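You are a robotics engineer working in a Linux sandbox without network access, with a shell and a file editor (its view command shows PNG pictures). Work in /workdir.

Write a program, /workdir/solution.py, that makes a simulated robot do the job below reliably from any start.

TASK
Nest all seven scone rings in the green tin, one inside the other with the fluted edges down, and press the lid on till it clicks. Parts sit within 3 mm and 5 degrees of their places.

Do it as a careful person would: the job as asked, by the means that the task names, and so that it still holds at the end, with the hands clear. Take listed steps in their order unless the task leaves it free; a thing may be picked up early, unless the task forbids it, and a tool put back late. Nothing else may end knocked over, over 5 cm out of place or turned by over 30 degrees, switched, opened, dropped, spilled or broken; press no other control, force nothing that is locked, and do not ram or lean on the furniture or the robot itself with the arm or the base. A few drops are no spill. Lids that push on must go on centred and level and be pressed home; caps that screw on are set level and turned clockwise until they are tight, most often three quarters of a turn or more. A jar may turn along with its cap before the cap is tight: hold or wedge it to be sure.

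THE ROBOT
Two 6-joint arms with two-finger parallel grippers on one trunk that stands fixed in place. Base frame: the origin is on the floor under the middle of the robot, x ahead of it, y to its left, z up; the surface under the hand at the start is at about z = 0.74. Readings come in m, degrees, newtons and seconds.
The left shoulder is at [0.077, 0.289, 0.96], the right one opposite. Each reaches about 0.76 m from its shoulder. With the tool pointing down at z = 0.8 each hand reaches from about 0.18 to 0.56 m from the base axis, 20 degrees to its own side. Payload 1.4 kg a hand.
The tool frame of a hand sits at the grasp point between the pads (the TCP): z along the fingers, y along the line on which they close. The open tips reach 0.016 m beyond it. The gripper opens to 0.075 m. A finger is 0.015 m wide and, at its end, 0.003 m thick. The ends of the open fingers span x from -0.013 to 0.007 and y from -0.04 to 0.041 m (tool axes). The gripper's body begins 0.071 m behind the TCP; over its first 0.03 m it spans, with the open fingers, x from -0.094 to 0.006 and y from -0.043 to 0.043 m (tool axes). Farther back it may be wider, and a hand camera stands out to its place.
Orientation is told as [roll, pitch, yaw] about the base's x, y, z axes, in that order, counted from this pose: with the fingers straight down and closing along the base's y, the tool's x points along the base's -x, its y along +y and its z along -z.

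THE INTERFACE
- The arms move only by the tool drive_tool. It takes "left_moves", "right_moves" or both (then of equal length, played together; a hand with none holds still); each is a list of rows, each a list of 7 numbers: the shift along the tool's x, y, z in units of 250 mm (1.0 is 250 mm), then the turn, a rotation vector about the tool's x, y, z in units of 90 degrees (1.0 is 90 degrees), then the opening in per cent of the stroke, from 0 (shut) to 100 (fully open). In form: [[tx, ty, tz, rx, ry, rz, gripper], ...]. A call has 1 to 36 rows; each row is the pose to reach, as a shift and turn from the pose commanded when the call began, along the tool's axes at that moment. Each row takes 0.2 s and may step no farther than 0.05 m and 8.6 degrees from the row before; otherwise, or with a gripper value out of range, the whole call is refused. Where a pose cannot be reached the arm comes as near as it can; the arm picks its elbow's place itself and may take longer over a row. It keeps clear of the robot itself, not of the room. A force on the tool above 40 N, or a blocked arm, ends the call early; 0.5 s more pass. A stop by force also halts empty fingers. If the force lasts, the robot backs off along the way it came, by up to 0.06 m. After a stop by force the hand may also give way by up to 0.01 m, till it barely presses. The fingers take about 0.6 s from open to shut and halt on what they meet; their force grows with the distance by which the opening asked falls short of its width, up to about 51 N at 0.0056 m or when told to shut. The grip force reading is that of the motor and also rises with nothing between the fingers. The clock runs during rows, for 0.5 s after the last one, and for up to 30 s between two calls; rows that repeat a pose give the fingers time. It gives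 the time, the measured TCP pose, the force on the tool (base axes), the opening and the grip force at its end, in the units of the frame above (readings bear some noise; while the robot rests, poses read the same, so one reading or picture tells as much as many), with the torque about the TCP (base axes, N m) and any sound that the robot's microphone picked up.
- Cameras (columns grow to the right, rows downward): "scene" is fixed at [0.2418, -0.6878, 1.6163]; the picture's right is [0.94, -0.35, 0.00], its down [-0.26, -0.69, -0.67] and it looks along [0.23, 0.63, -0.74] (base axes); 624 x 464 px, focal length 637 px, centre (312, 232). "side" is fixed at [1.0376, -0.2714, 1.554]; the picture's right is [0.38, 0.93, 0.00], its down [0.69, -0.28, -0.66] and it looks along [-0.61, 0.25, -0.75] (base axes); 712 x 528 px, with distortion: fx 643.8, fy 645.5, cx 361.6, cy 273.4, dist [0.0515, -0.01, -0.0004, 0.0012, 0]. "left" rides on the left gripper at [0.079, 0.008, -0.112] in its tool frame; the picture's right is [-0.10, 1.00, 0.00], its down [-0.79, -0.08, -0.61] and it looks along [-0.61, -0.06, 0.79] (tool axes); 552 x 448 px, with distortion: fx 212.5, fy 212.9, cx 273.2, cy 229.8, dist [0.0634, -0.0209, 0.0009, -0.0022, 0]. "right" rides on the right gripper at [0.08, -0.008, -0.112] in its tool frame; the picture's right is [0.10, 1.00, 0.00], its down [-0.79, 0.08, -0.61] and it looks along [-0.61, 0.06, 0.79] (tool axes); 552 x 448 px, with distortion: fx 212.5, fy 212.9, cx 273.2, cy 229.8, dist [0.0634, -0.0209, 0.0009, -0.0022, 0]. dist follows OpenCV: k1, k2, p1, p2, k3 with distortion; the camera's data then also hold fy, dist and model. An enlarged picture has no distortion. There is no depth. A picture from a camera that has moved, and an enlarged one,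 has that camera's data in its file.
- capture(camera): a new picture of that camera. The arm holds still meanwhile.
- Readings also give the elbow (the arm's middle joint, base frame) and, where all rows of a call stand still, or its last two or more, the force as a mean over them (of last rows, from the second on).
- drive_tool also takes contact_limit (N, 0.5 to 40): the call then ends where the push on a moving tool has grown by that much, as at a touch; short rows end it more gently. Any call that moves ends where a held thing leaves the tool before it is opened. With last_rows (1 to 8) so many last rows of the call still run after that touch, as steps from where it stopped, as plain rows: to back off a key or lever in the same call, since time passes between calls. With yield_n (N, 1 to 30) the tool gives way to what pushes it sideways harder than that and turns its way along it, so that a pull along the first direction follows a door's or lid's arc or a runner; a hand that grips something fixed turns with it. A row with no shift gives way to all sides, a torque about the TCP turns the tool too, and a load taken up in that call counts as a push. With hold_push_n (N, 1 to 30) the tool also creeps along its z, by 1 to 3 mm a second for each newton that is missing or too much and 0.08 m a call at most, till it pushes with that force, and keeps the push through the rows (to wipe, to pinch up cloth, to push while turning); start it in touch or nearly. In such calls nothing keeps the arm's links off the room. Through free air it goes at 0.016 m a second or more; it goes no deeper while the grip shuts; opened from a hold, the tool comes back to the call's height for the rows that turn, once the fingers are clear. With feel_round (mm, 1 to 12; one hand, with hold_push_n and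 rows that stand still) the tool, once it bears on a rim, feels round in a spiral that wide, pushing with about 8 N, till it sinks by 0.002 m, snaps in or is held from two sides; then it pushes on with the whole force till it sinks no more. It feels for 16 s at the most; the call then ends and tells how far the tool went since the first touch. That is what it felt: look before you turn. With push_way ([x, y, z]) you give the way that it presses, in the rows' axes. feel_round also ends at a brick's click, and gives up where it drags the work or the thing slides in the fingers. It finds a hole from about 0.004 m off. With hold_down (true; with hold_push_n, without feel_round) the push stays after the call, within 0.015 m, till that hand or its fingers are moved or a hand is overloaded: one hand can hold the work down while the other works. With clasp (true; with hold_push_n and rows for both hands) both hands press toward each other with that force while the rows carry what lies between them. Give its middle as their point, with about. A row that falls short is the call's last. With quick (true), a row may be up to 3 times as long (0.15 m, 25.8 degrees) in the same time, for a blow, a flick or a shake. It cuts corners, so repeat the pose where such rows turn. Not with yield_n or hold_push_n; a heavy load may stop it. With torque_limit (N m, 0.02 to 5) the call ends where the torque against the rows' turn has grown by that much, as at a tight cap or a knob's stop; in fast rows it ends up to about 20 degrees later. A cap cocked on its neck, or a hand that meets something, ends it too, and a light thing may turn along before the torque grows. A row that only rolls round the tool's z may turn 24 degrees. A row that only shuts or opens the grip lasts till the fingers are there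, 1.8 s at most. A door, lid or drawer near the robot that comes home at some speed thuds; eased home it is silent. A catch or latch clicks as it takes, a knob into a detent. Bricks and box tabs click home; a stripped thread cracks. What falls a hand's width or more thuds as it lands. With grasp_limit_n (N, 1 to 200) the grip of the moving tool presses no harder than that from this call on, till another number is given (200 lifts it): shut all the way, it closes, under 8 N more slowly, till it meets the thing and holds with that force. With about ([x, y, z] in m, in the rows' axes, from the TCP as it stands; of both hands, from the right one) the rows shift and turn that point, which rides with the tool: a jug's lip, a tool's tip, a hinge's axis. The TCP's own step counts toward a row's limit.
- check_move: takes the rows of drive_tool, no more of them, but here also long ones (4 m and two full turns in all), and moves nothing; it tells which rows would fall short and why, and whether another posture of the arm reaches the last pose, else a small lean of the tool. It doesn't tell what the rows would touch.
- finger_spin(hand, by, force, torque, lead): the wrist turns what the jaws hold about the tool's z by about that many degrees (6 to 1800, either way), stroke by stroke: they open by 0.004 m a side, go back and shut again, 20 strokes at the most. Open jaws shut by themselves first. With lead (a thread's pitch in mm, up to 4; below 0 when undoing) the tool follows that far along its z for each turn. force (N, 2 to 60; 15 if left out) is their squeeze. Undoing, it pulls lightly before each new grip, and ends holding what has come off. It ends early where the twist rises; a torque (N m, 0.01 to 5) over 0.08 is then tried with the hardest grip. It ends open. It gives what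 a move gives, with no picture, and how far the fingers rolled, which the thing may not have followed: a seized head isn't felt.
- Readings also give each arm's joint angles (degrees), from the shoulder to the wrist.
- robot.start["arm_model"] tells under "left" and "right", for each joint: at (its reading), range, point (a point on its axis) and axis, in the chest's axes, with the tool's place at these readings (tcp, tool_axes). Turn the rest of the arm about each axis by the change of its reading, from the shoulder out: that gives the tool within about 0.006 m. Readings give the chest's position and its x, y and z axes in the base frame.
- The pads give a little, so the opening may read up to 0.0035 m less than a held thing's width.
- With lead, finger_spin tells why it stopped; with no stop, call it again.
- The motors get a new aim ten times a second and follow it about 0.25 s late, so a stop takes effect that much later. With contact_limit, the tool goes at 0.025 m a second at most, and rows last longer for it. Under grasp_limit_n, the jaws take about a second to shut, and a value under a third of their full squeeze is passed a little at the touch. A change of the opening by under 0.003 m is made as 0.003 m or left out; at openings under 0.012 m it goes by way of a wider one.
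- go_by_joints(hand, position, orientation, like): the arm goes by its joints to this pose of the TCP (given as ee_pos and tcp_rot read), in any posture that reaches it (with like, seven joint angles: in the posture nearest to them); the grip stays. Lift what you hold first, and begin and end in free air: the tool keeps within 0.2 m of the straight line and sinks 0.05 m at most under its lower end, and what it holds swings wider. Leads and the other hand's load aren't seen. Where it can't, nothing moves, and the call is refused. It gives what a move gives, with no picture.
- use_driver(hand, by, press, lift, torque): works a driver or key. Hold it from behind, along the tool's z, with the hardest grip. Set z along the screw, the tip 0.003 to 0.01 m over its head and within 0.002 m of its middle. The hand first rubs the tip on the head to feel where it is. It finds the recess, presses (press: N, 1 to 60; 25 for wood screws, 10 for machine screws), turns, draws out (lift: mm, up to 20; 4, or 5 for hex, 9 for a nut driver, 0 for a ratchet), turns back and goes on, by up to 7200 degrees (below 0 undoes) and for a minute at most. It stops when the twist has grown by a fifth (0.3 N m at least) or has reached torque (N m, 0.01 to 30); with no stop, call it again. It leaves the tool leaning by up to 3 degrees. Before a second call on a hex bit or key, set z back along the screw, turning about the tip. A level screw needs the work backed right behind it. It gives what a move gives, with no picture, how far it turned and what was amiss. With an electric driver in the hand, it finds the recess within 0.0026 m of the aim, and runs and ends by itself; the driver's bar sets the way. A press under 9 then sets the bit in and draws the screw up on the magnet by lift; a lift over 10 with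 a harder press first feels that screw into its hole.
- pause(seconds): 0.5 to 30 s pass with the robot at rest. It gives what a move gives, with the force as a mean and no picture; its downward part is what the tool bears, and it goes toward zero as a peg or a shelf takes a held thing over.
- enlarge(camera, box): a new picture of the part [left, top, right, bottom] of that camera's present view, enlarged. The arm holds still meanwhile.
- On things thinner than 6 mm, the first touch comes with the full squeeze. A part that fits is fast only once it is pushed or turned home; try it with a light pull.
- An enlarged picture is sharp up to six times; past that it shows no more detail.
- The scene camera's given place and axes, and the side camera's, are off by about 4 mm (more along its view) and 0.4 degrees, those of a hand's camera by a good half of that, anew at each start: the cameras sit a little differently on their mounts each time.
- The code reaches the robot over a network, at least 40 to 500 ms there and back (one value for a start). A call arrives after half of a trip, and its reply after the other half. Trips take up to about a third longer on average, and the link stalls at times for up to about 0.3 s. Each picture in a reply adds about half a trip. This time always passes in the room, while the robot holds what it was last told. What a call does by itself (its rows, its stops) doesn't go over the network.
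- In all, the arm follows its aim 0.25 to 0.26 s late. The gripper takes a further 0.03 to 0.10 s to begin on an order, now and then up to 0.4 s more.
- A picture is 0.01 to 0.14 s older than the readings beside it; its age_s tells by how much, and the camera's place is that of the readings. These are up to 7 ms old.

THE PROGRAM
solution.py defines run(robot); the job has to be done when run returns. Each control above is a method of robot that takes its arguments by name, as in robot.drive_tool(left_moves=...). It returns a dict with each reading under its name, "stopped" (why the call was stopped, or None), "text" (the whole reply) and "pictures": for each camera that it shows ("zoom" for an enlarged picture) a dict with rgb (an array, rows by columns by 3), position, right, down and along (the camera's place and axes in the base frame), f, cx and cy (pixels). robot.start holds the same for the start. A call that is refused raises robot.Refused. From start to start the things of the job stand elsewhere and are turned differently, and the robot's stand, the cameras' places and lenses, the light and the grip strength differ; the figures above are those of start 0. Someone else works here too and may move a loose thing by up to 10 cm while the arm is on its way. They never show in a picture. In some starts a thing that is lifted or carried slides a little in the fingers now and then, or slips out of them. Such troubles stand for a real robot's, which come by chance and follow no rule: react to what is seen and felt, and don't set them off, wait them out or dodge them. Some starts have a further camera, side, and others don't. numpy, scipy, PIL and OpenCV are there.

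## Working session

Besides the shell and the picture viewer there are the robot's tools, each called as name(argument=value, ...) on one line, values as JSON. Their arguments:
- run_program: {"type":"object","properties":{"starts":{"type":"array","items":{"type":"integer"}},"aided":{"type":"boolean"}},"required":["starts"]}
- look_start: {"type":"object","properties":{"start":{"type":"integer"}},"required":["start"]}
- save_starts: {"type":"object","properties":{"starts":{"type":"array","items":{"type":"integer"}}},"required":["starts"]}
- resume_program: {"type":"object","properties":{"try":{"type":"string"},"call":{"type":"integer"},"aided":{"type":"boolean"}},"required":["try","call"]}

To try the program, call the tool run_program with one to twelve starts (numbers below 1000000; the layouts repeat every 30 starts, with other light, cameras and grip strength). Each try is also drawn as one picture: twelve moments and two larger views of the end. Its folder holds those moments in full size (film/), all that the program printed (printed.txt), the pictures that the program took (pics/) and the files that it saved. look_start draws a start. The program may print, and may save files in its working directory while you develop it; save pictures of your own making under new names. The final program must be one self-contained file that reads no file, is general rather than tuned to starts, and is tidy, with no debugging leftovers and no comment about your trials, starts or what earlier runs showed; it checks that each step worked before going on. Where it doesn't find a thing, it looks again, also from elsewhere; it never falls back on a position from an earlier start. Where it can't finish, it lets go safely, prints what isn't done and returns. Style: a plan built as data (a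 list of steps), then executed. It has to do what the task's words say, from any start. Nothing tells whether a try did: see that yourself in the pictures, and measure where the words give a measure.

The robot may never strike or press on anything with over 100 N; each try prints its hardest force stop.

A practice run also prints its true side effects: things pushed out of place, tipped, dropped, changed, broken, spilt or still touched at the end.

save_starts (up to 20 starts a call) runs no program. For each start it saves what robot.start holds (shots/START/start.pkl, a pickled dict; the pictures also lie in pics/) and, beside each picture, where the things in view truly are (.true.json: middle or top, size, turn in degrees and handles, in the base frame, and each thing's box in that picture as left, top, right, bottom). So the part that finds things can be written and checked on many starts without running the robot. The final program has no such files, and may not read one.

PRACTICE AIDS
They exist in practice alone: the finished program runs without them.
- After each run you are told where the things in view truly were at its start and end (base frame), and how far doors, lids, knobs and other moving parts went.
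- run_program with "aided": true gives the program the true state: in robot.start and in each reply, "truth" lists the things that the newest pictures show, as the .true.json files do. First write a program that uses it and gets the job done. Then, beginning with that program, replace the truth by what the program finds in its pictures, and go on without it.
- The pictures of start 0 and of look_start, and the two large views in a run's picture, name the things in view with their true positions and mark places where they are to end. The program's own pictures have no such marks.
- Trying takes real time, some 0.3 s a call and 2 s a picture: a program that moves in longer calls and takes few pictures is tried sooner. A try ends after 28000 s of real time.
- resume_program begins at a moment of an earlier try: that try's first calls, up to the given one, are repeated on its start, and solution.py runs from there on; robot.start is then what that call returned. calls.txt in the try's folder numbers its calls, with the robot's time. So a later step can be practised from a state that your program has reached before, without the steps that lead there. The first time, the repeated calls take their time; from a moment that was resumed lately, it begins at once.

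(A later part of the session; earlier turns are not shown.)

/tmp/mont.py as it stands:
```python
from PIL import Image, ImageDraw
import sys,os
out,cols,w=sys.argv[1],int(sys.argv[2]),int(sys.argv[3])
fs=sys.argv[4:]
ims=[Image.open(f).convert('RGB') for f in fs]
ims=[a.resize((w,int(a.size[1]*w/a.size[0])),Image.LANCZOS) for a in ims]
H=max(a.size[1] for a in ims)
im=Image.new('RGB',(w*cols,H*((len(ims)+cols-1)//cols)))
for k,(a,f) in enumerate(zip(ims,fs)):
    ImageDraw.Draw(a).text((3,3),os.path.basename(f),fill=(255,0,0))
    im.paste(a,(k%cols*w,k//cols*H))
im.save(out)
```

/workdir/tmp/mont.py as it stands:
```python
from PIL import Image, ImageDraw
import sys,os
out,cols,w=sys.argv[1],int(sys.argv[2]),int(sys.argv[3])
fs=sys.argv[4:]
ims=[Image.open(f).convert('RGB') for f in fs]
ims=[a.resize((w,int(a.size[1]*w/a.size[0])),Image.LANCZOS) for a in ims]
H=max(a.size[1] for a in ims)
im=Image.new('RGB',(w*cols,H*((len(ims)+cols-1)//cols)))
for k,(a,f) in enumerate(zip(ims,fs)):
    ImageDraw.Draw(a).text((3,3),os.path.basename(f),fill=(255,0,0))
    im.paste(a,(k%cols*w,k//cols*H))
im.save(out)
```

```bash
cd /workdir; R=runs/004_start15; head -c 2500 $R/printed.txt; ls $R/pics | grep png | tr '\n' ' '; cat $R/calls.txt; python3 tmp/mont.py tmp/a.png 4 500 $(ls $R/pics/*zoom.png)
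```

```text
/workdir/runs/004_start15 ['Refused', 'start']
== down 1.0 [] None
clock: 1.2
left_ee_pos: [0.3577, 0.253, 0.8907]
left_tcp_rot: [-0.2, -0.1, 0.1]
left_ft_force: [-0.1, -1.0, 1.6]
left_wrist_torque: [0.01, 0.09, 0.02]
left_finger_gap: 0.075
left_grip_force: 0.0
left_joint angles: [7.8, 18.7, 0.0, 103.4, 57.8, 89.9, 7.9]
left_elbow: [0.163, 0.2859, 1.2101]
right_ee_pos: [0.2815, -0.431, 0.9612]
right_tcp_rot: [-0.8, 0.2, -0.2]
right_ft_force: [-0.5, 0.1, 0.3]
right_wrist_torque: [0.02, 0.01, 0.01]
right_finger_gap: 0.075
right_grip_force: 0.2
right_joint angles: [-25.8, 5.3, 0.0, 103.4, 71.2, 90.8, -25.6]
right_elbow: [0.1, -0.3191, 1.223]
left joints allow a turn about the tool's z of: [130.0, -110.0]
chest position: [0.0, -0.0001, 0.96]
chest axes: [[1.0, 0.0, 0.0], [0.0, 1.0, 0.0], [0.0, 0.0, 1.0]]
dict_keys(['stopped', 'text', 'clock', 'left_ee_pos', 'left_tcp_rot', 'left_ft_force', 'left_wrist_torque', 'left_finger_gap', 'left_grip_force', 'left_joint angles', 'left_elbow', 'right_ee_pos', 'right_tcp_rot', 'right_ft_force', 'right_wrist_torque', 'right_finger_gap', 'right_grip_force', 'right_joint angles', 'right_elbow', "left joints allow a turn about the tool's z of", 'chest position', 'chest axes', 'pictures'])
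== check 1.2 [] None
left hand would fall short: row 1 (row 1: joint 4 at its end (1 is at the shoulder); short by 0.213 m and 0.0 degrees; no clear posture reaches the last pose from here)
dict_keys(['stopped', 'text', 'left hand would fall short', 'pictures'])
== gbj 2.5 [] None
clock: 2.6
left_ee_pos: [0.4499, 0.0996, 0.8814]
left_tcp_rot: [-0.5, -0.1, -0.2]
left_ft_force: [-12.8, 5.4, -2.7]
left_wrist_torque: [-0.09, -0.08, -0.03]
left_finger_gap: 0.075
left_grip_force: 0.0
left_joint angles: [24.7, 50.8, 0.0, 54.2, 74.7, 89.6, 24.5]
left_elbow: [0.264, 0.2059, 1.127]
right_ee_pos: [0.2814, -0.4312, 0.9612]
right_tcp_rot: [-0.8, 0.2, -0.2]
right_ft_force: [0.2, -1.0, -0.1]
right_wrist_torque: [0.03, 0.0, 0.0]
right_finger_gap: 0.075
right_grip_force: 0.1
right_joint angles: [-25.9, 5.3, 0.0, 103.4, 71.2, 90.8, -25.6]
right_elbow: [0.1, -0.3191, 1.223]
chest position: [0.0, -0.0001, 0.96]
chest axes: [[1.0, -0.0001, 0.0], [0.0001, 1.0, 0.0], [0.0, 0.0, 1.0]]
== cap 3.6 ['left'] None
taken
dict_keys(['stopped', 'text', 'taken', 'pictures'])
== pause 4.6 [] None
clock: 3.8
left_ee_pos: [0.4503, 0.0991, 0.8815]
left_tcp_rot: [-0.6, -0.3, -0.2]
left_ft_force: [-3.8, 2.6, -1.7]
left_mean force: [-3.81, 1.7, -0.95]
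left_wrist_torque: [-0.04, -0.000_left.png 000_right.png 000_scene.png 000_side.png 004_left.png 009_zoom.png 010_zoom.png 013_zoom.png 014_zoom.png 018_zoom.png 019_zoom.png 022_zoom.png 023_zoom.png 1 1.2 s drive_tool
2 1.3 s check_move
3 2.6 s go_by_joints
4 2.7 s capture
5 3.8 s pause
6 4.6 s go_by_joints
7 5.8 s drive_tool
8 5.9 s enlarge
9 6.0 s enlarge
10 6.8 s go_by_joints
11 8.4 s drive_tool
12 8.4 s enlarge
13 8.6 s enlarge
14 9.7 s go_by_joints
15 10.9 s drive_tool
16 11.0 s enlarge
17 11.1 s enlarge
18 12.6 s go_by_joints
19 14.0 s drive_tool
20 14.0 s enlarge
21 14.1 s enlarge
```

View /workdir/tmp/a.png

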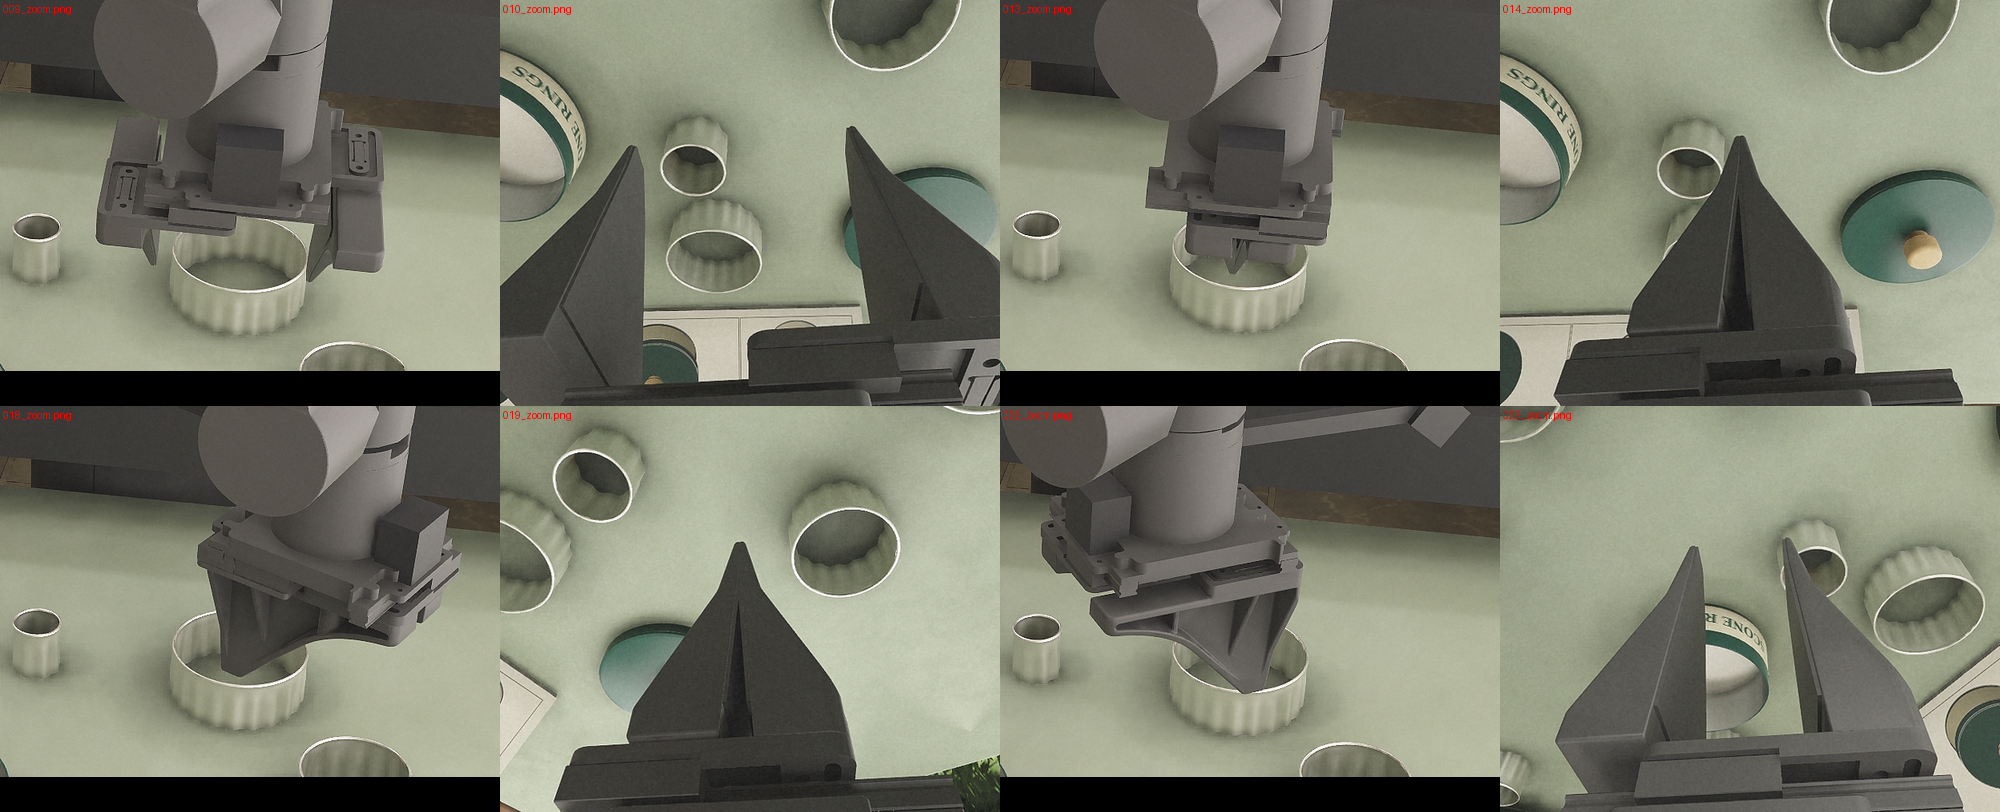

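```bash
cd /workdir; cat > dev/base.py <<'E'
import numpy as np, pickle, time, cv2
from scipy.spatial.transform import Rotation as Rot
R0=np.diag([-1.,1.,-1.])
BASE={'left':np.array([.06,.3]),'right':np.array([.06,-.3])}
def rot(rpy): return Rot.from_euler('xyz',rpy,degrees=True).as_matrix()@R0
def rpy(R): return Rot.from_matrix(R@R0).as_euler('xyz',degrees=True)
def proj(p,X):
    d=np.array(X)-p['position']; z=d@p['along']
    return p['cx']+p['f']*(d@p['right'])/z, p['cy']+p['f']*(d@p['down'])/z
class Arm:
    def __init__(s,robot,hand,log):
        s.robot=robot; s.hand=hand; s.log=log; s.g=100.
        s.read(robot.start); s.cp=s.p.copy(); s.cR=s.R.copy()
    def read(s,r):
        h=s.hand; s.r=r
        s.p=np.array(r[h+'_ee_pos']); s.R=rot(r[h+'_tcp_rot']); s.q=np.array(r[h+'_joint angles']); s.gap=r[h+'_finger_gap']; s.F=np.array(r[h+'_ft_force'])
    def note(s,tag):
        s.log.append(dict(tag=tag,hand=s.hand,cp=s.cp.copy(),cR=s.cR.copy(),p=s.p,R=s.R,q=s.q,F=s.F,gap=s.gap,t=s.r['clock'],stopped=s.r['stopped'],truth=s.r.get('truth')))
    def joints(s,p,R):
        s.read(s.robot.go_by_joints(hand=s.hand,position=[float(v) for v in p],orientation=[float(v) for v in rpy(R)]))
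        s.cp=np.array(p,float); s.cR=R.copy(); s.note('gbj')
    def path(s,poses,tag='',**kw):
        rows=[]
        for p,R,g in poses:
            rows.append([*(s.cR.T@(p-s.cp)/.25),*(Rot.from_matrix(s.cR.T@R).as_rotvec(degrees=True)/90),g])
        s.read(s.robot.drive_tool(**{s.hand+'_moves':[[float(v) for v in r] for r in rows]},**kw))
        s.cp=np.array(poses[-1][0],float); s.cR=poses[-1][1].copy(); s.g=poses[-1][2]; s.note(tag)
        if s.r['stopped']: print('STOP',s.r['stopped']); s.cp=s.p.copy(); s.cR=s.R.copy()
    def line(s,p,R=None,g=None,step=.03,hold=0,tag='',**kw):
        p=np.array(p,float); R=s.cR if R is None else R; g=s.g if g is None else g
        w=Rot.from_matrix(s.cR.T@R).as_rotvec()
        n=int(max(1,np.ceil(np.linalg.norm(p-s.cp)/step),np.ceil(np.degrees(np.linalg.norm(w))/8)))
        ps=[(s.cp+(p-s.cp)*k/n,s.cR@Rot.from_rotvec(w*k/n).as_matrix(),g) for k in range(1,n+1)]
        ps+=[ps[-1]]*hold
        for i in range(0,len(ps),36): s.path(ps[i:i+36],tag,**kw)
    def shot(s,box=None,tag=''):
        r=s.robot.capture(camera=s.hand) if box is None else s.robot.enlarge(camera=s.hand,box=[int(v) for v in box])
        pic=list(r['pictures'].values())[0]
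        s.note('pic '+tag); s.log[-1]['pic']=pic; s.log[-1]['truth']=r.get('truth')
        return pic
def things(truth):
    th={}
    for t in truth or []:
        if 'scone ring' in t['name']: th[int(round(max(t['size'][:2])*100))*10]=t
        elif t['name']=='green ring tin': th['tin']=t
        elif t['name']=='green tin lid': th['lid']=t
    return th
def heading(hand,p): 
    d=np.array(p[:2])-BASE[hand]; return np.degrees(np.arctan2(d[1],d[0]))
E
cat > dev/e1.py <<'E'
def run(robot):
    log=[]; th=things(robot.start['truth'])
    A={h:Arm(robot,h,log) for h in ('left','right')}
    rng=np.random.default_rng(1)
    for h,sg in (('left',1),('right',-1)):
        a=A[h]
        pts=[(.40,.15*sg,.90,0,0),(.40,.0,.88,0,0),(.44,.05*sg,.86,0,0),(.44,.05*sg,.86,0,50),(.44,.05*sg,.86,0,-50),(.30,.05*sg,.86,0,0),(.50,.10*sg,.86,-20,0),(.55,.05*sg,.87,-35,0),(.36,-.02*sg,.84,0,0),(.40,.1*sg,.95,0,0)]
        for x,y,z,pit,dy in pts:
            a.line([x,y,z],rot([0,pit,heading(h,[x,y])+dy]),hold=1,tag='go')
            a.shot([92,60,460,358])
        if h=='left':
            p0=np.array([.44,.05,.83]); R=rot([0,0,heading(h,p0)])
            a.joints(p0+[0,0,.03],R); a.line(p0)
            for ax in range(3):
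                for d in (2,4,6,8,7,6,5,4,3,2,1,0,-2,-4,-6,-5,-4,-2,0):
                    a.line(p0+R[:,ax]*d/1000,tag='hyst%d'%ax)
        a.line([.30,.35*sg,.97],rot([0,0,0]))
    pickle.dump((log,robot.start['truth']),open('log.pkl','wb'))
E
cat dev/base.py dev/e1.py > solution.py
```

```text
(no output)
```

run_program(starts=[15,11], aided=true)

```text
start 15: the program ran to its end; ended at 97 s after 101 calls; force stops 0; side effects: none; picture: runs/005_start15/film.png
truly, at the start (base frame, m): green ring tin middle [0.495, -0.06, 0.76], turned -173.0 degrees; fluted scone ring middle [0.322, -0.025, 0.756], turned -63.0 degrees; fluted scone ring middle [0.517, 0.061, 0.756], turned 11.0 degrees; fluted scone ring middle [0.383, -0.303, 0.756], turned 15.0 degrees; fluted scone ring middle [0.429, 0.167, 0.756], turned -126.0 degrees; fluted scone ring middle [0.602, 0.064, 0.756], turned 160.0 degrees; fluted scone ring middle [0.324, 0.097, 0.756], turned 6.0 degrees; fluted scone ring middle [0.563, -0.195, 0.756], turned -14.0 degrees; green tin lid middle [0.6, 0.216, 0.757], turned -94.0 degrees; black pivot nut middle [0.421, -0.682, 0.797], turned -90.0 degrees; spare oven door middle [0.497, -0.573, 0.78], turned -90.0 degrees; brass keeper nut middle [0.389, -0.732, 0.8], turned -90.0 degrees; latch keeper middle [0.421, -0.732, 0.784], turned -90.0 degrees; brass keeper nut middle [0.453, -0.732, 0.8], turned -90.0 degrees; new latch middle [0.421, -0.738, 0.799], turned -90.0 degrees
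truly, at the end (base frame, m): green ring tin middle [0.495, -0.06, 0.76], turned -173.0 degrees; fluted scone ring middle [0.322, -0.025, 0.756], turned -63.0 degrees; fluted scone ring middle [0.517, 0.061, 0.756], turned 11.0 degrees; fluted scone ring middle [0.383, -0.303, 0.756], turned 15.0 degrees; fluted scone ring middle [0.429, 0.167, 0.756], turned -126.0 degrees; fluted scone ring middle [0.602, 0.064, 0.756], turned 160.0 degrees; fluted scone ring middle [0.324, 0.097, 0.756], turned 6.0 degrees; fluted scone ring middle [0.563, -0.195, 0.756], turned -14.0 degrees; green tin lid middle [0.6, 0.216, 0.757], turned -94.0 degrees; spare oven door middle [0.497, -0.573, 0.78], turned -90.0 degrees; black pivot nut middle [0.421, -0.682, 0.797], turned -90.0 degrees; brass keeper nut middle [0.389, -0.732, 0.8], turned -90.0 degrees; latch keeper middle [0.421, -0.732, 0.784], turned -90.0 degrees; brass keeper nut middle [0.453, -0.732, 0.8], turned -90.0 degrees

start 11: the program ran to its end; ended at 127 s after 101 calls; force stops 0; side effects: none; picture: runs/005_start11/film.png
truly, at the start (base frame, m): green ring tin middle [0.307, -0.12, 0.76], turned 18.0 degrees; fluted scone ring middle [0.39, 0.11, 0.756], turned 25.0 degrees; fluted scone ring middle [0.561, -0.055, 0.756], turned 149.0 degrees; fluted scone ring middle [0.481, -0.099, 0.756], turned 58.0 degrees; fluted scone ring middle [0.369, 0.19, 0.756], turned 24.0 degrees; fluted scone ring middle [0.466, -0.203, 0.756], turned 169.0 degrees; fluted scone ring middle [0.496, 0.082, 0.756], turned 19.0 degrees; fluted scone ring middle [0.547, -0.343, 0.756], turned 174.0 degrees; green tin lid middle [0.552, 0.255, 0.757], turned 98.0 degrees; spare oven door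 middle [0.497, -0.623, 0.78], turned -90.0 degrees; black pivot nut middle [0.421, -0.732, 0.797], turned -90.0 degrees; brass keeper nut middle [0.389, -0.782, 0.8], turned -90.0 degrees; latch keeper middle [0.421, -0.782, 0.784], turned -90.0 degrees; brass keeper nut middle [0.453, -0.782, 0.8], turned -90.0 degrees; new latch middle [0.421, -0.787, 0.799], turned -90.0 degrees
truly, at the end (base frame, m): green ring tin middle [0.307, -0.12, 0.76], turned 18.0 degrees; fluted scone ring middle [0.39, 0.11, 0.756], turned 25.0 degrees; fluted scone ring middle [0.561, -0.055, 0.756], turned 149.0 degrees; fluted scone ring middle [0.481, -0.099, 0.756], turned 58.0 degrees; fluted scone ring middle [0.369, 0.19, 0.756], turned 24.0 degrees; fluted scone ring middle [0.466, -0.203, 0.756], turned 169.0 degrees; fluted scone ring middle [0.496, 0.082, 0.756], turned 19.0 degrees; fluted scone ring middle [0.547, -0.343, 0.756], turned 174.0 degrees; green tin lid middle [0.552, 0.255, 0.757], turned 98.0 degrees; spare oven door middle [0.497, -0.623, 0.78], turned -90.0 degrees; black pivot nut middle [0.421, -0.732, 0.797], turned -90.0 degrees
```

```bash
cd /workdir; cat > dev/a1.py <<'E'
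import sys; sys.path.insert(0,'dev')
from base import *
np.set_printoptions(precision=1,suppress=True,linewidth=200)
for run in sys.argv[1:]:
    log,tr=pickle.load(open(run+'/log.pkl','rb'))
    th=things(tr); ims=[]
    for e in log:
        if e['tag']=='go':
            print(e['hand'],e['cp']*1000,'err',(e['p']-e['cp'])*1000,'rot',Rot.from_matrix(e['cR'].T@e['R']).as_rotvec(degrees=True),'q',e['q'][[0,1,3,4,5,6]],'F',e['F'])
        if 'pic' in e:
            im=e['pic']['rgb'].copy()
            for k,t in th.items():
                a=np.linspace(0,6.28,60); r=t['size'][0]/2; z=t['foot_top_z'][1] if k!='lid' else .748
                X=np.c_[t['centre'][0]+r*np.cos(a),t['centre'][1]+r*np.sin(a),a*0+z]
                for x in X:
                    u,v=proj(e['pic'],x)
                    if abs(u)<2000 and abs(v)<2000: cv2.circle(im,(int(u),int(v)),1,(255,0,0),-1)
            ims.append(cv2.resize(im,(400,324),interpolation=cv2.INTER_AREA))
    for ax in range(3):
        H=[e for e in log if e['tag']=='hyst%d'%ax]
        p0=np.array([.44,.05,.83])
        print('cmd ',np.array([(e['cp']-p0)@e['cR'][:,ax]*1000 for e in H]))
        for k in range(3): print('got',k,np.array([(e['p']-p0)@e['cR'][:,k]*1000 for e in H]))
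    cv2.imwrite('tmp/%s.png'%run.split('/')[-1],np.vstack([np.hstack(ims[i:i+5]) for i in range(0,20,5)])[...,::-1])
E
python3 dev/a1.py runs/005_start15 runs/005_start11
```

```text
left [400. 150. 900.] err [-2.   2.   2.2] rot [ 0.3 -0.1 -0.4] q [23.5 32.9 79.8 67.2 89.7  0.1] F [-3.2  2.  -0.5]
left [400.   0. 880.] err [-0.8 -0.5  2.8] rot [ 0.2 -0.6 -0.1] q [41.4 57.9 40.6 81.  89.8  0.1] F [-4.8  4.4 -2.1]
left [440.  50. 860.] err [-2.7  1.8  0.1] rot [-0.   0.3  0.1] q [33.3 58.3 45.1 76.9 90.   0. ] F [-14.3   8.4  -1.4]
left [440.  50. 860.] err [-1.7  1.  -3.1] rot [-0.3  0.5  0.5] q [29.3 53.9 54.1 72.5 89.9 45.6] F [ 2.7 -2.2 -0.5]
left [440.  50. 860.] err [ 0.3  1.3 -2.3] rot [ 0.2  0.1 -0.3] q [ 37.1  54.   53.8  72.5  89.9 -45.9] F [11.6 -8.6  0.2]
left [300.  50. 860.] err [ 0.2 -0.7  0. ] rot [0.2 0.3 0.1] q [46.1 30.9 92.9 56.5 89.8 -0.2] F [ 2.  -1.5  0.4]
left [500. 100. 860.] err [-0.8  0.4  3. ] rot [0.1 0.2 0.1] q [24.4 41.8 74.1 44.3 90.  -0.2] F [ 5.5 -2.8  0.9]
left [550.  50. 870.] err [-1.   0.6  1.8] rot [-0.   0.1 -0.2] q [27.  43.6 73.3 28.3 90.   0.1] F [-2.8  1.  -0.6]
left [360. -20. 840.] err [0.5 0.2 0.3] rot [-0.5 -0.5  0.1] q [46.9 53.1 59.1 67.2 90.5  0. ] F [-1.   2.1  0.5]
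left [400. 100. 950.] err [ 2.6  0.2 -3.5] rot [-0.2  0.  -0.1] q [30.3 39.9 58.3 81.8 90.2 -0.1] F [ 9.7 -7.5  2.7]
right [ 400. -150.  900.] err [ 2.2 -0.1 -0.1] rot [ 0.1 -0.4  0.2] q [23.7 33.7 78.9 67.  90.1  0. ] F [-3.6 -2.  -0.9]
right [400.   0. 880.] err [1.7 1.4 2.7] rot [-0.1 -0.7  0.3] q [41.3 58.9 38.6 81.8 89.9  0.3] F [ 0.1  0.5 -0.5]
right [440. -50. 860.] err [-2.   0.8  0.6] rot [ 0.   0.4 -0.1] q [33.5 59.3 43.1 78.  90.   0.1] F [-11.8  -6.8  -2.7]
right [440. -50. 860.] err [-0.9 -1.9 -3.4] rot [-0.4  0.4  0.3] q [ 37.2  53.9  54.1  72.5  90.  -45.8] F [-9.2 -8.5 -2.7]
right [440. -50. 860.] err [-2.5  1.  -3.3] rot [ 0.5  0.6 -0.6] q [29.6 54.4 53.3 73.1 89.9 45.7] F [-7.4 -4.6 -1.1]
right [300. -50. 860.] err [ 1.  -0.2 -1.8] rot [-0.1  0.4  0.4] q [46.  31.  93.1 56.3 89.9  0.2] F [3.6 2.2 0.5]
right [ 500. -100.  860.] err [-3.5  0.2  1.5] rot [ 0.   0.3 -0.4] q [24.7 41.4 75.1 43.8 90.2 -0.2] F [-10.6  -4.   -1. ]
right [550. -50. 870.] err [-0.8 -2.   2.8] rot [-0.  -0.1  0.3] q [26.8 43.2 73.8 27.8 89.8  0.1] F [-2.1 -0.4  0.6]
right [360.  20. 840.] err [ 0.9 -1.7  3.3] rot [ 0.3 -0.3 -0.2] q [46.7 53.  58.7 67.9 90.3 -0.3] F [-0.8 -0.9  0.6]
right [ 400. -100.  950.] err [-0.4  0.  -4.1] rot [ 0.1 -0.  -0.1] q [30.5 39.2 59.7 81.1 90.1 -0.1] F [ 1.   1.4 -0.7]
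cmd  [ 2.  4.  6.  8.  7.  6.  5.  4.  3.  2.  1.  0. -2. -4. -6. -5. -4. -2.  0.]
got 0 [ 1.8  5.7  6.8  8.7  7.6  7.   4.2  2.9  1.6  0.9 -0.4 -0.5 -2.9 -5.3 -6.8 -7.4 -3.6 -0.2  0.9]
got 1 [1.  1.3 0.5 1.4 1.3 0.9 1.2 1.  1.  1.2 0.7 0.8 1.  0.9 2.2 1.1 1.1 0.8 0.7]
got 2 [ 0.3  3.7  2.9  3.1  2.1  1.6 -0.2 -1.9 -1.2 -2.3 -1.8 -1.9 -1.7 -2.5 -1.5 -1.7  1.8  3.6  3. ]
cmd  [ 2.  4.  6.  8.  7.  6.  5.  4.  3.  2.  1.  0. -2. -4. -6. -5. -4. -2.  0.]
got 0 [1.5 1.5 1.7 1.7 1.5 1.5 1.5 1.7 1.8 1.7 2.  1.8 1.4 0.8 1.3 1.3 1.9 2.4 2.3]
got 1 [ 1.4  2.5  4.3  6.7  6.5  5.7  5.4  4.9  3.8  3.5  2.4  2.3 -0.7 -3.3 -4.2 -4.1 -3.3 -2.  -1.6]
got 2 [3.  3.3 3.3 3.3 3.3 3.3 3.2 3.1 3.5 3.3 3.6 3.5 2.8 2.9 2.7 2.7 3.6 4.1 3.8]
cmd  [ 2.  4.  6.  8.  7.  6.  5.  4.  3.  2.  1.  0. -2. -4. -6. -5. -4. -2.  0.]
got 0 [ 1.4  0.2  0.6 -0.3  0.8  1.   1.8  1.2  1.   0.9  0.5  1.5  0.1  0.1  1.   0.3  0.5  0.6  1. ]
got 1 [-1.7 -1.5 -0.6 -1.9 -0.9 -0.7 -0.8 -0.8 -0.9 -0.7 -0.7 -0.9 -0.6 -0.6  0.1 -0.5 -0.2 -0.3 -0.3]
got 2 [ 4.1  3.8  6.3  7.7  8.3  8.2  8.2  7.6  6.8  5.5  5.   4.5  1.   0.  -1.3 -1.  -0.4 -0.2  0.7]
left [400. 150. 900.] err [-2.   1.6  2.8] rot [-0.1  0.  -0.4] q [23.7 33.  79.4 67.6 90.1  0.3] F [-2.8  1.4  0. ]
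left [400.   0. 880.] err [-2.   1.5  0.5] rot [-0.  -0.1 -0.3] q [41.4 57.7 41.7 80.6 90.   0.3] F [-7.3  6.9 -1.6]
left [440.  50. 860.] err [-2.2  1.   1.6] rot [-0.  -0.1 -0. ] q [33.4 58.  45.3 76.6 90.   0.1] F [-2.2  0.2 -0.9]
left [440.  50. 860.] err [-2.3  0.8 -3.7] rot [-0.5  0.4  0.4] q [29.5 53.8 54.4 72.4 90.1 45.8] F [ 1.5  0.4 -0.3]
left [440.  50. 860.] err [-1.3  0.9 -3.7] rot [ 0.4  0.3 -0.3] q [ 37.3  54.   54.   72.5  89.9 -45.7] F [ 3.5 -2.8  0.1]
left [300.  50. 860.] err [ 0.5 -0.4 -1.9] rot [0.1 0.4 0.3] q [46.2 31.1 93.1 56.2 89.9 -0.3] F [ 2.1 -2.2  1.1]
left [500. 100. 860.] err [ 0.5 -0.1  2.1] rot [-0.2  0.1  0.4] q [24.5 42.  73.9 44.1 90.2 -0.4] F [-3.2  1.3 -0.1]
left [550.  50. 870.] err [ 0.6 -0.7  4.5] rot [-0.  -0.5 -0. ] q [27.1 43.4 73.2 27.9 90.   0.1] F [-1.1 -0.3  1.7]
left [360. -20. 840.] err [-0.6  0.5  2.6] rot [-0.1 -0.1  0.3] q [46.9 53.2 58.5 68.1 90.1 -0.2] F [-2.7  3.3 -0.1]
left [400. 100. 950.] err [-2.3  1.  -3.8] rot [-0.2  0.4  0.2] q [30.6 39.1 59.9 81.4 90.2 -0.1] F [-2.8 -0.2 -3.4]
right [ 400. -150.  900.] err [-0.2  0.2  2.4] rot [-0.  -0.7 -0.2] q [23.8 32.9 79.6 66.8 90.  -0.1] F [-2.4 -1.7 -0.9]
right [400.   0. 880.] err [-0.4 -1.  -2.5] rot [-0.   0.2  0.2] q [41.4 59.  39.9 81.3 90.   0.1] F [-9.  -7.6 -3.3]
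right [440. -50. 860.] err [0.3 0.9 2.9] rot [ 0.1 -0.  -0.3] q [33.4 59.5 42.2 78.3 90.1 -0.1] F [2.1 0.9 0.7]
right [440. -50. 860.] err [-1.2 -1.3 -3.1] rot [-0.4  0.6  0.3] q [ 37.3  54.1  53.7  72.8  90.1 -45.7] F [3.5 2.8 0.4]
right [440. -50. 860.] err [-2.2  1.6 -2.3] rot [ 0.5  0.2 -0.6] q [29.7 54.2 53.3 73.  90.2 45.9] F [14.6  7.9  1. ]
right [300. -50. 860.] err [-0.9 -0.7 -1.3] rot [-0.1  0.7  0.4] q [46.1 31.  93.1 56.6 89.9  0.3] F [ 6.6  5.9 -1.9]
right [ 500. -100.  860.] err [-1.1 -1.6  1.2] rot [ 0.1 -0.1 -0.2] q [24.4 41.4 75.3 43.3 90.1 -0.3] F [-2.  -1.3 -0.1]
right [550. -50. 870.] err [-0.3 -1.3  1.4] rot [0.2 0.3 0.2] q [27.  43.8 73.  28.5 90.2  0.1] F [-10.5  -5.6  -1.3]
right [360.  20. 840.] err [0.1 1.6 2.7] rot [ 0.3 -0.6 -0.3] q [47.1 53.2 58.5 67.7 90.3  0. ] F [-2.3 -3.2 -0.5]
right [ 400. -100.  950.] err [ 1.2 -1.  -2.7] rot [0.2 0.1 0.2] q [30.3 39.6 58.7 81.8 90.2  0. ] F [7.8 5.4 1.6]
cmd  [ 2.  4.  6.  8.  7.  6.  5.  4.  3.  2.  1.  0. -2. -4. -6. -5. -4. -2.  0.]
got 0 [ 4.   5.5  7.1  9.5  9.7  7.4  6.8  3.4  3.3  1.9 -0.8 -0.3 -3.9 -3.9 -6.1 -5.  -4.8  0.1  1.1]
got 1 [0.6 0.9 0.4 0.4 0.8 1.4 0.8 1.  1.  0.5 1.4 2.  0.1 0.5 0.3 0.3 0.3 0.1 0. ]
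got 2 [ 3.8  2.5  2.8  2.8  3.8  1.3  1.1 -1.6 -1.7 -1.7 -2.5 -1.5 -2.7 -2.3 -2.2 -1.3 -1.1  3.7  2.4]
cmd  [ 2.  4.  6.  8.  7.  6.  5.  4.  3.  2.  1.  0. -2. -4. -6. -5. -4. -2.  0.]
got 0 [ 1.9  1.8  1.8  1.7  1.   1.   0.9  1.7  0.8  1.8  1.6  1.5  1.3  1.5 -0.4 -0.5 -1.3 -1.1 -0.7]
got 1 [ 2.3  3.   4.6  6.2  6.1  5.8  4.9  4.6  3.6  3.8  2.2  2.3 -0.5 -2.6 -4.4 -2.9 -3.4 -3.  -0.9]
got 2 [ 2.8  2.7  2.8  2.6  3.3  3.   2.8  2.8  2.   2.9  2.9  2.8  2.6  1.7 -0.2 -0.3 -1.2 -1.3 -1. ]
cmd  [ 2.  4.  6.  8.  7.  6.  5.  4.  3.  2.  1.  0. -2. -4. -6. -5. -4. -2.  0.]
got 0 [-0.4 -0.4  0.3  0.2  0.4  0.6 -0.3 -1.  -0.4 -1.5 -1.8 -1.8 -0.3  0.2  0.3 -0.6 -0.2 -0.2 -1.1]
got 1 [-1.2 -1.1 -1.2 -1.1 -1.  -1.  -0.9 -1.5 -1.4 -0.9 -1.1 -0.9 -1.6 -0.1 -0.3 -0.7 -0.2 -1.9 -0.5]
got 2 [ 0.8  1.2  3.8  5.5  5.3  5.1  3.2  2.7  2.   0.3 -0.7 -0.9 -1.3 -2.5 -4.4 -4.8 -4.8 -3.3 -3.2]
```

View /workdir/tmp/005_start11.png

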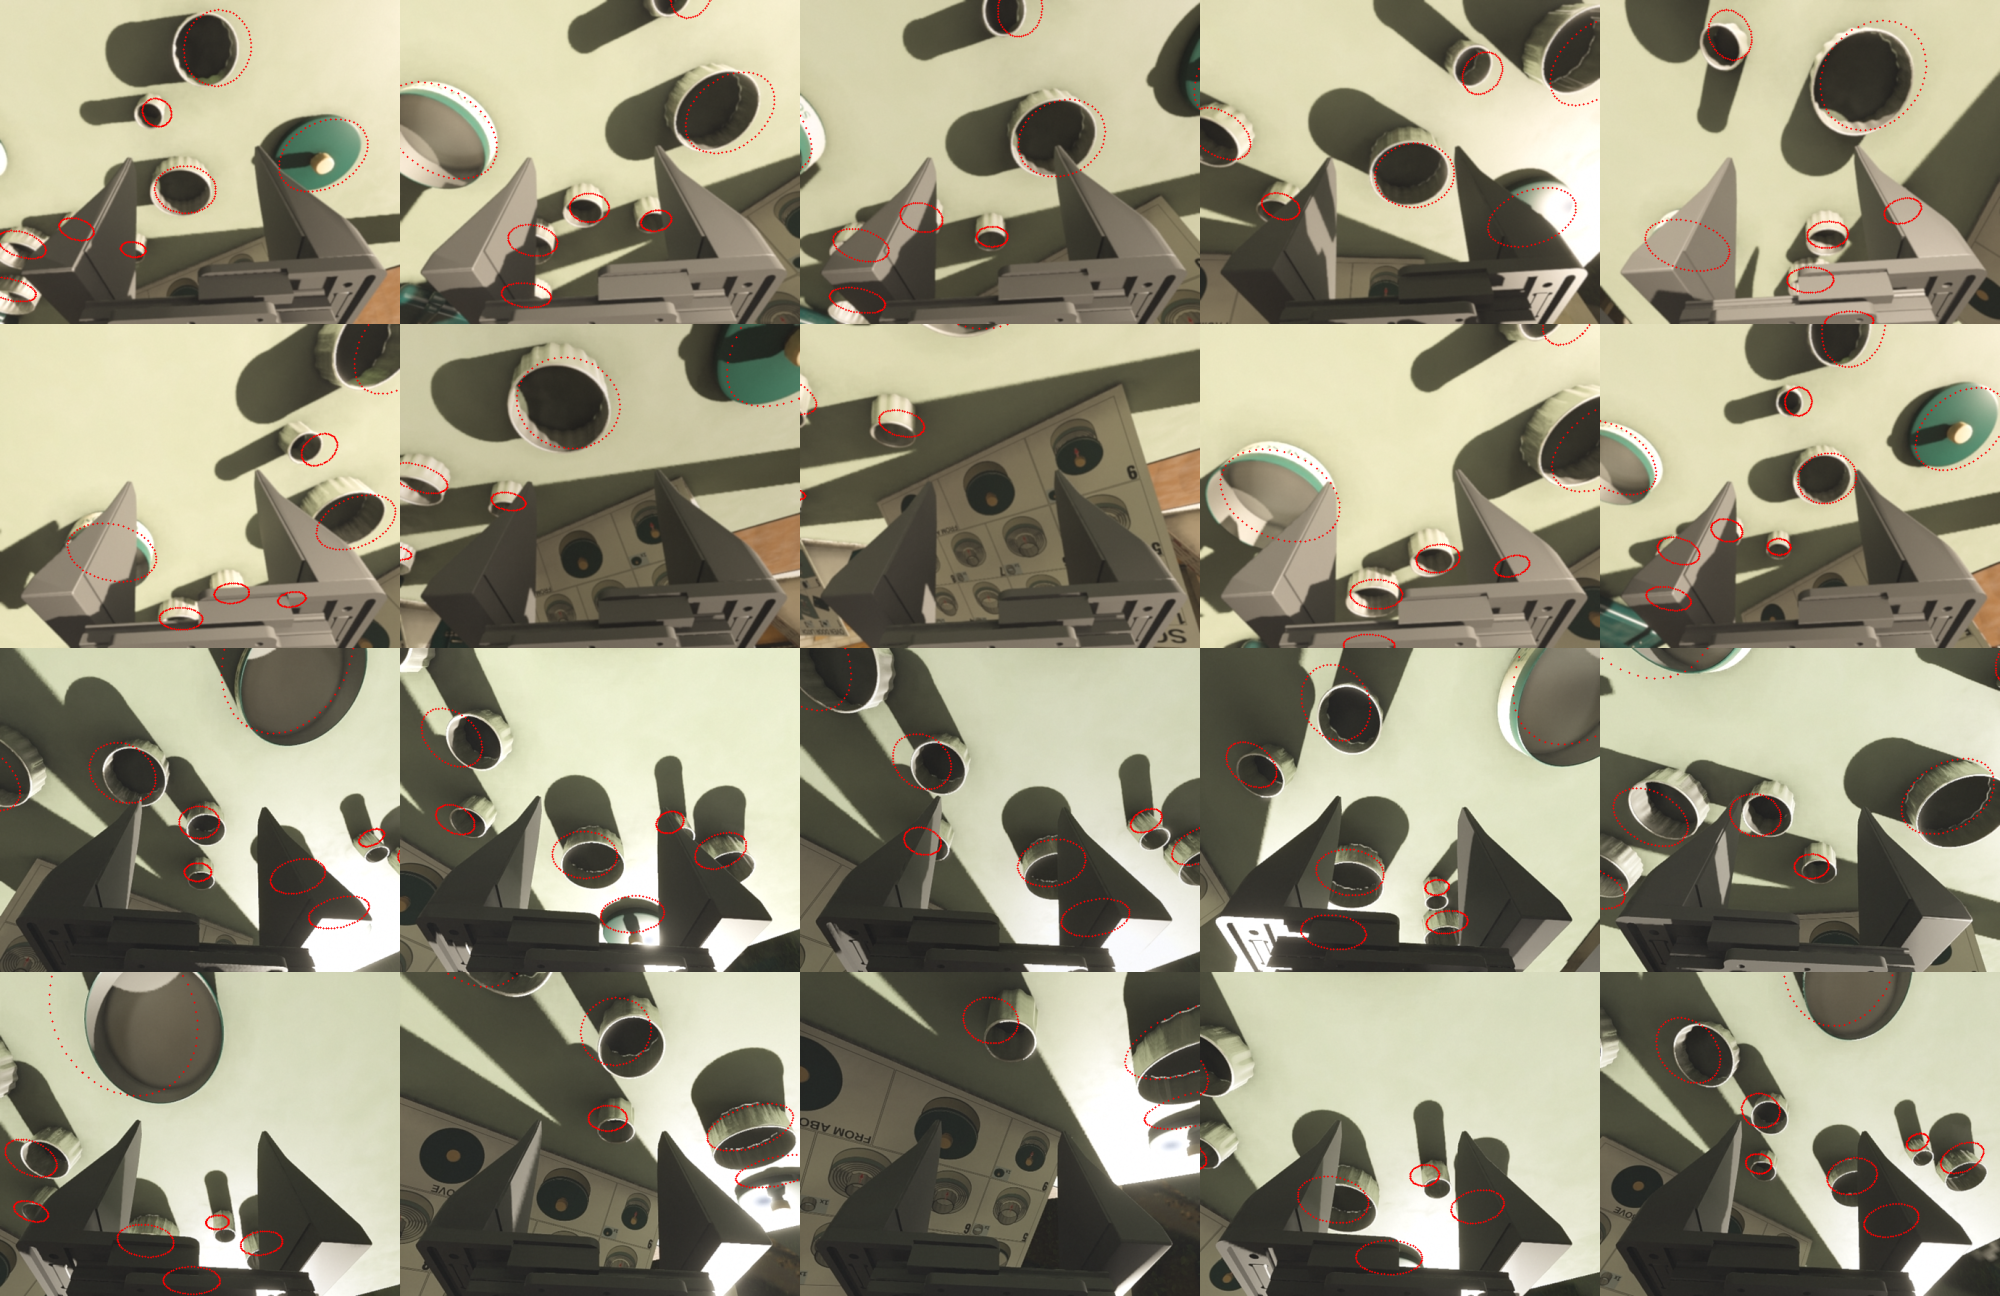

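```bash
cd /workdir; cat > /tmp/c.py <<'E'
import cv2,glob,numpy as np
fs=sorted(glob.glob('runs/005_start11/pics/*zoom.png')); gs=sorted(glob.glob('runs/005_start15/pics/*zoom.png'))
def crop(f,x,y,w=150): 
    im=cv2.imread(f); x=int(x*552/400); y=int(y*552/400)
    x=min(max(x-w//2,0),552-w); y=min(max(y-w//2,0),im.shape[0]-w)
    return cv2.resize(im[y:y+w,x:x+w],(450,450),interpolation=cv2.INTER_CUBIC)
r1=[crop(fs[2],255,135),crop(fs[4],265,75,170),crop(fs[6],160,80,170),crop(fs[8],70,160,200)]
r2=[crop(fs[11],190,210),crop(fs[14],350,150),crop(fs[15],150,60,220),crop(fs[16],230,70)]
cv2.imwrite('tmp/a.png',np.vstack([np.hstack(r1),np.hstack(r2)]))
E
python3 /tmp/c.py; python3 tmp/mont.py tmp/b.png 5 400 $(for i in 0 3 6 8 28 21 9 26 29 17; do echo shots/$i/pics/000_left.png; done)
```

```text
(no output)
```

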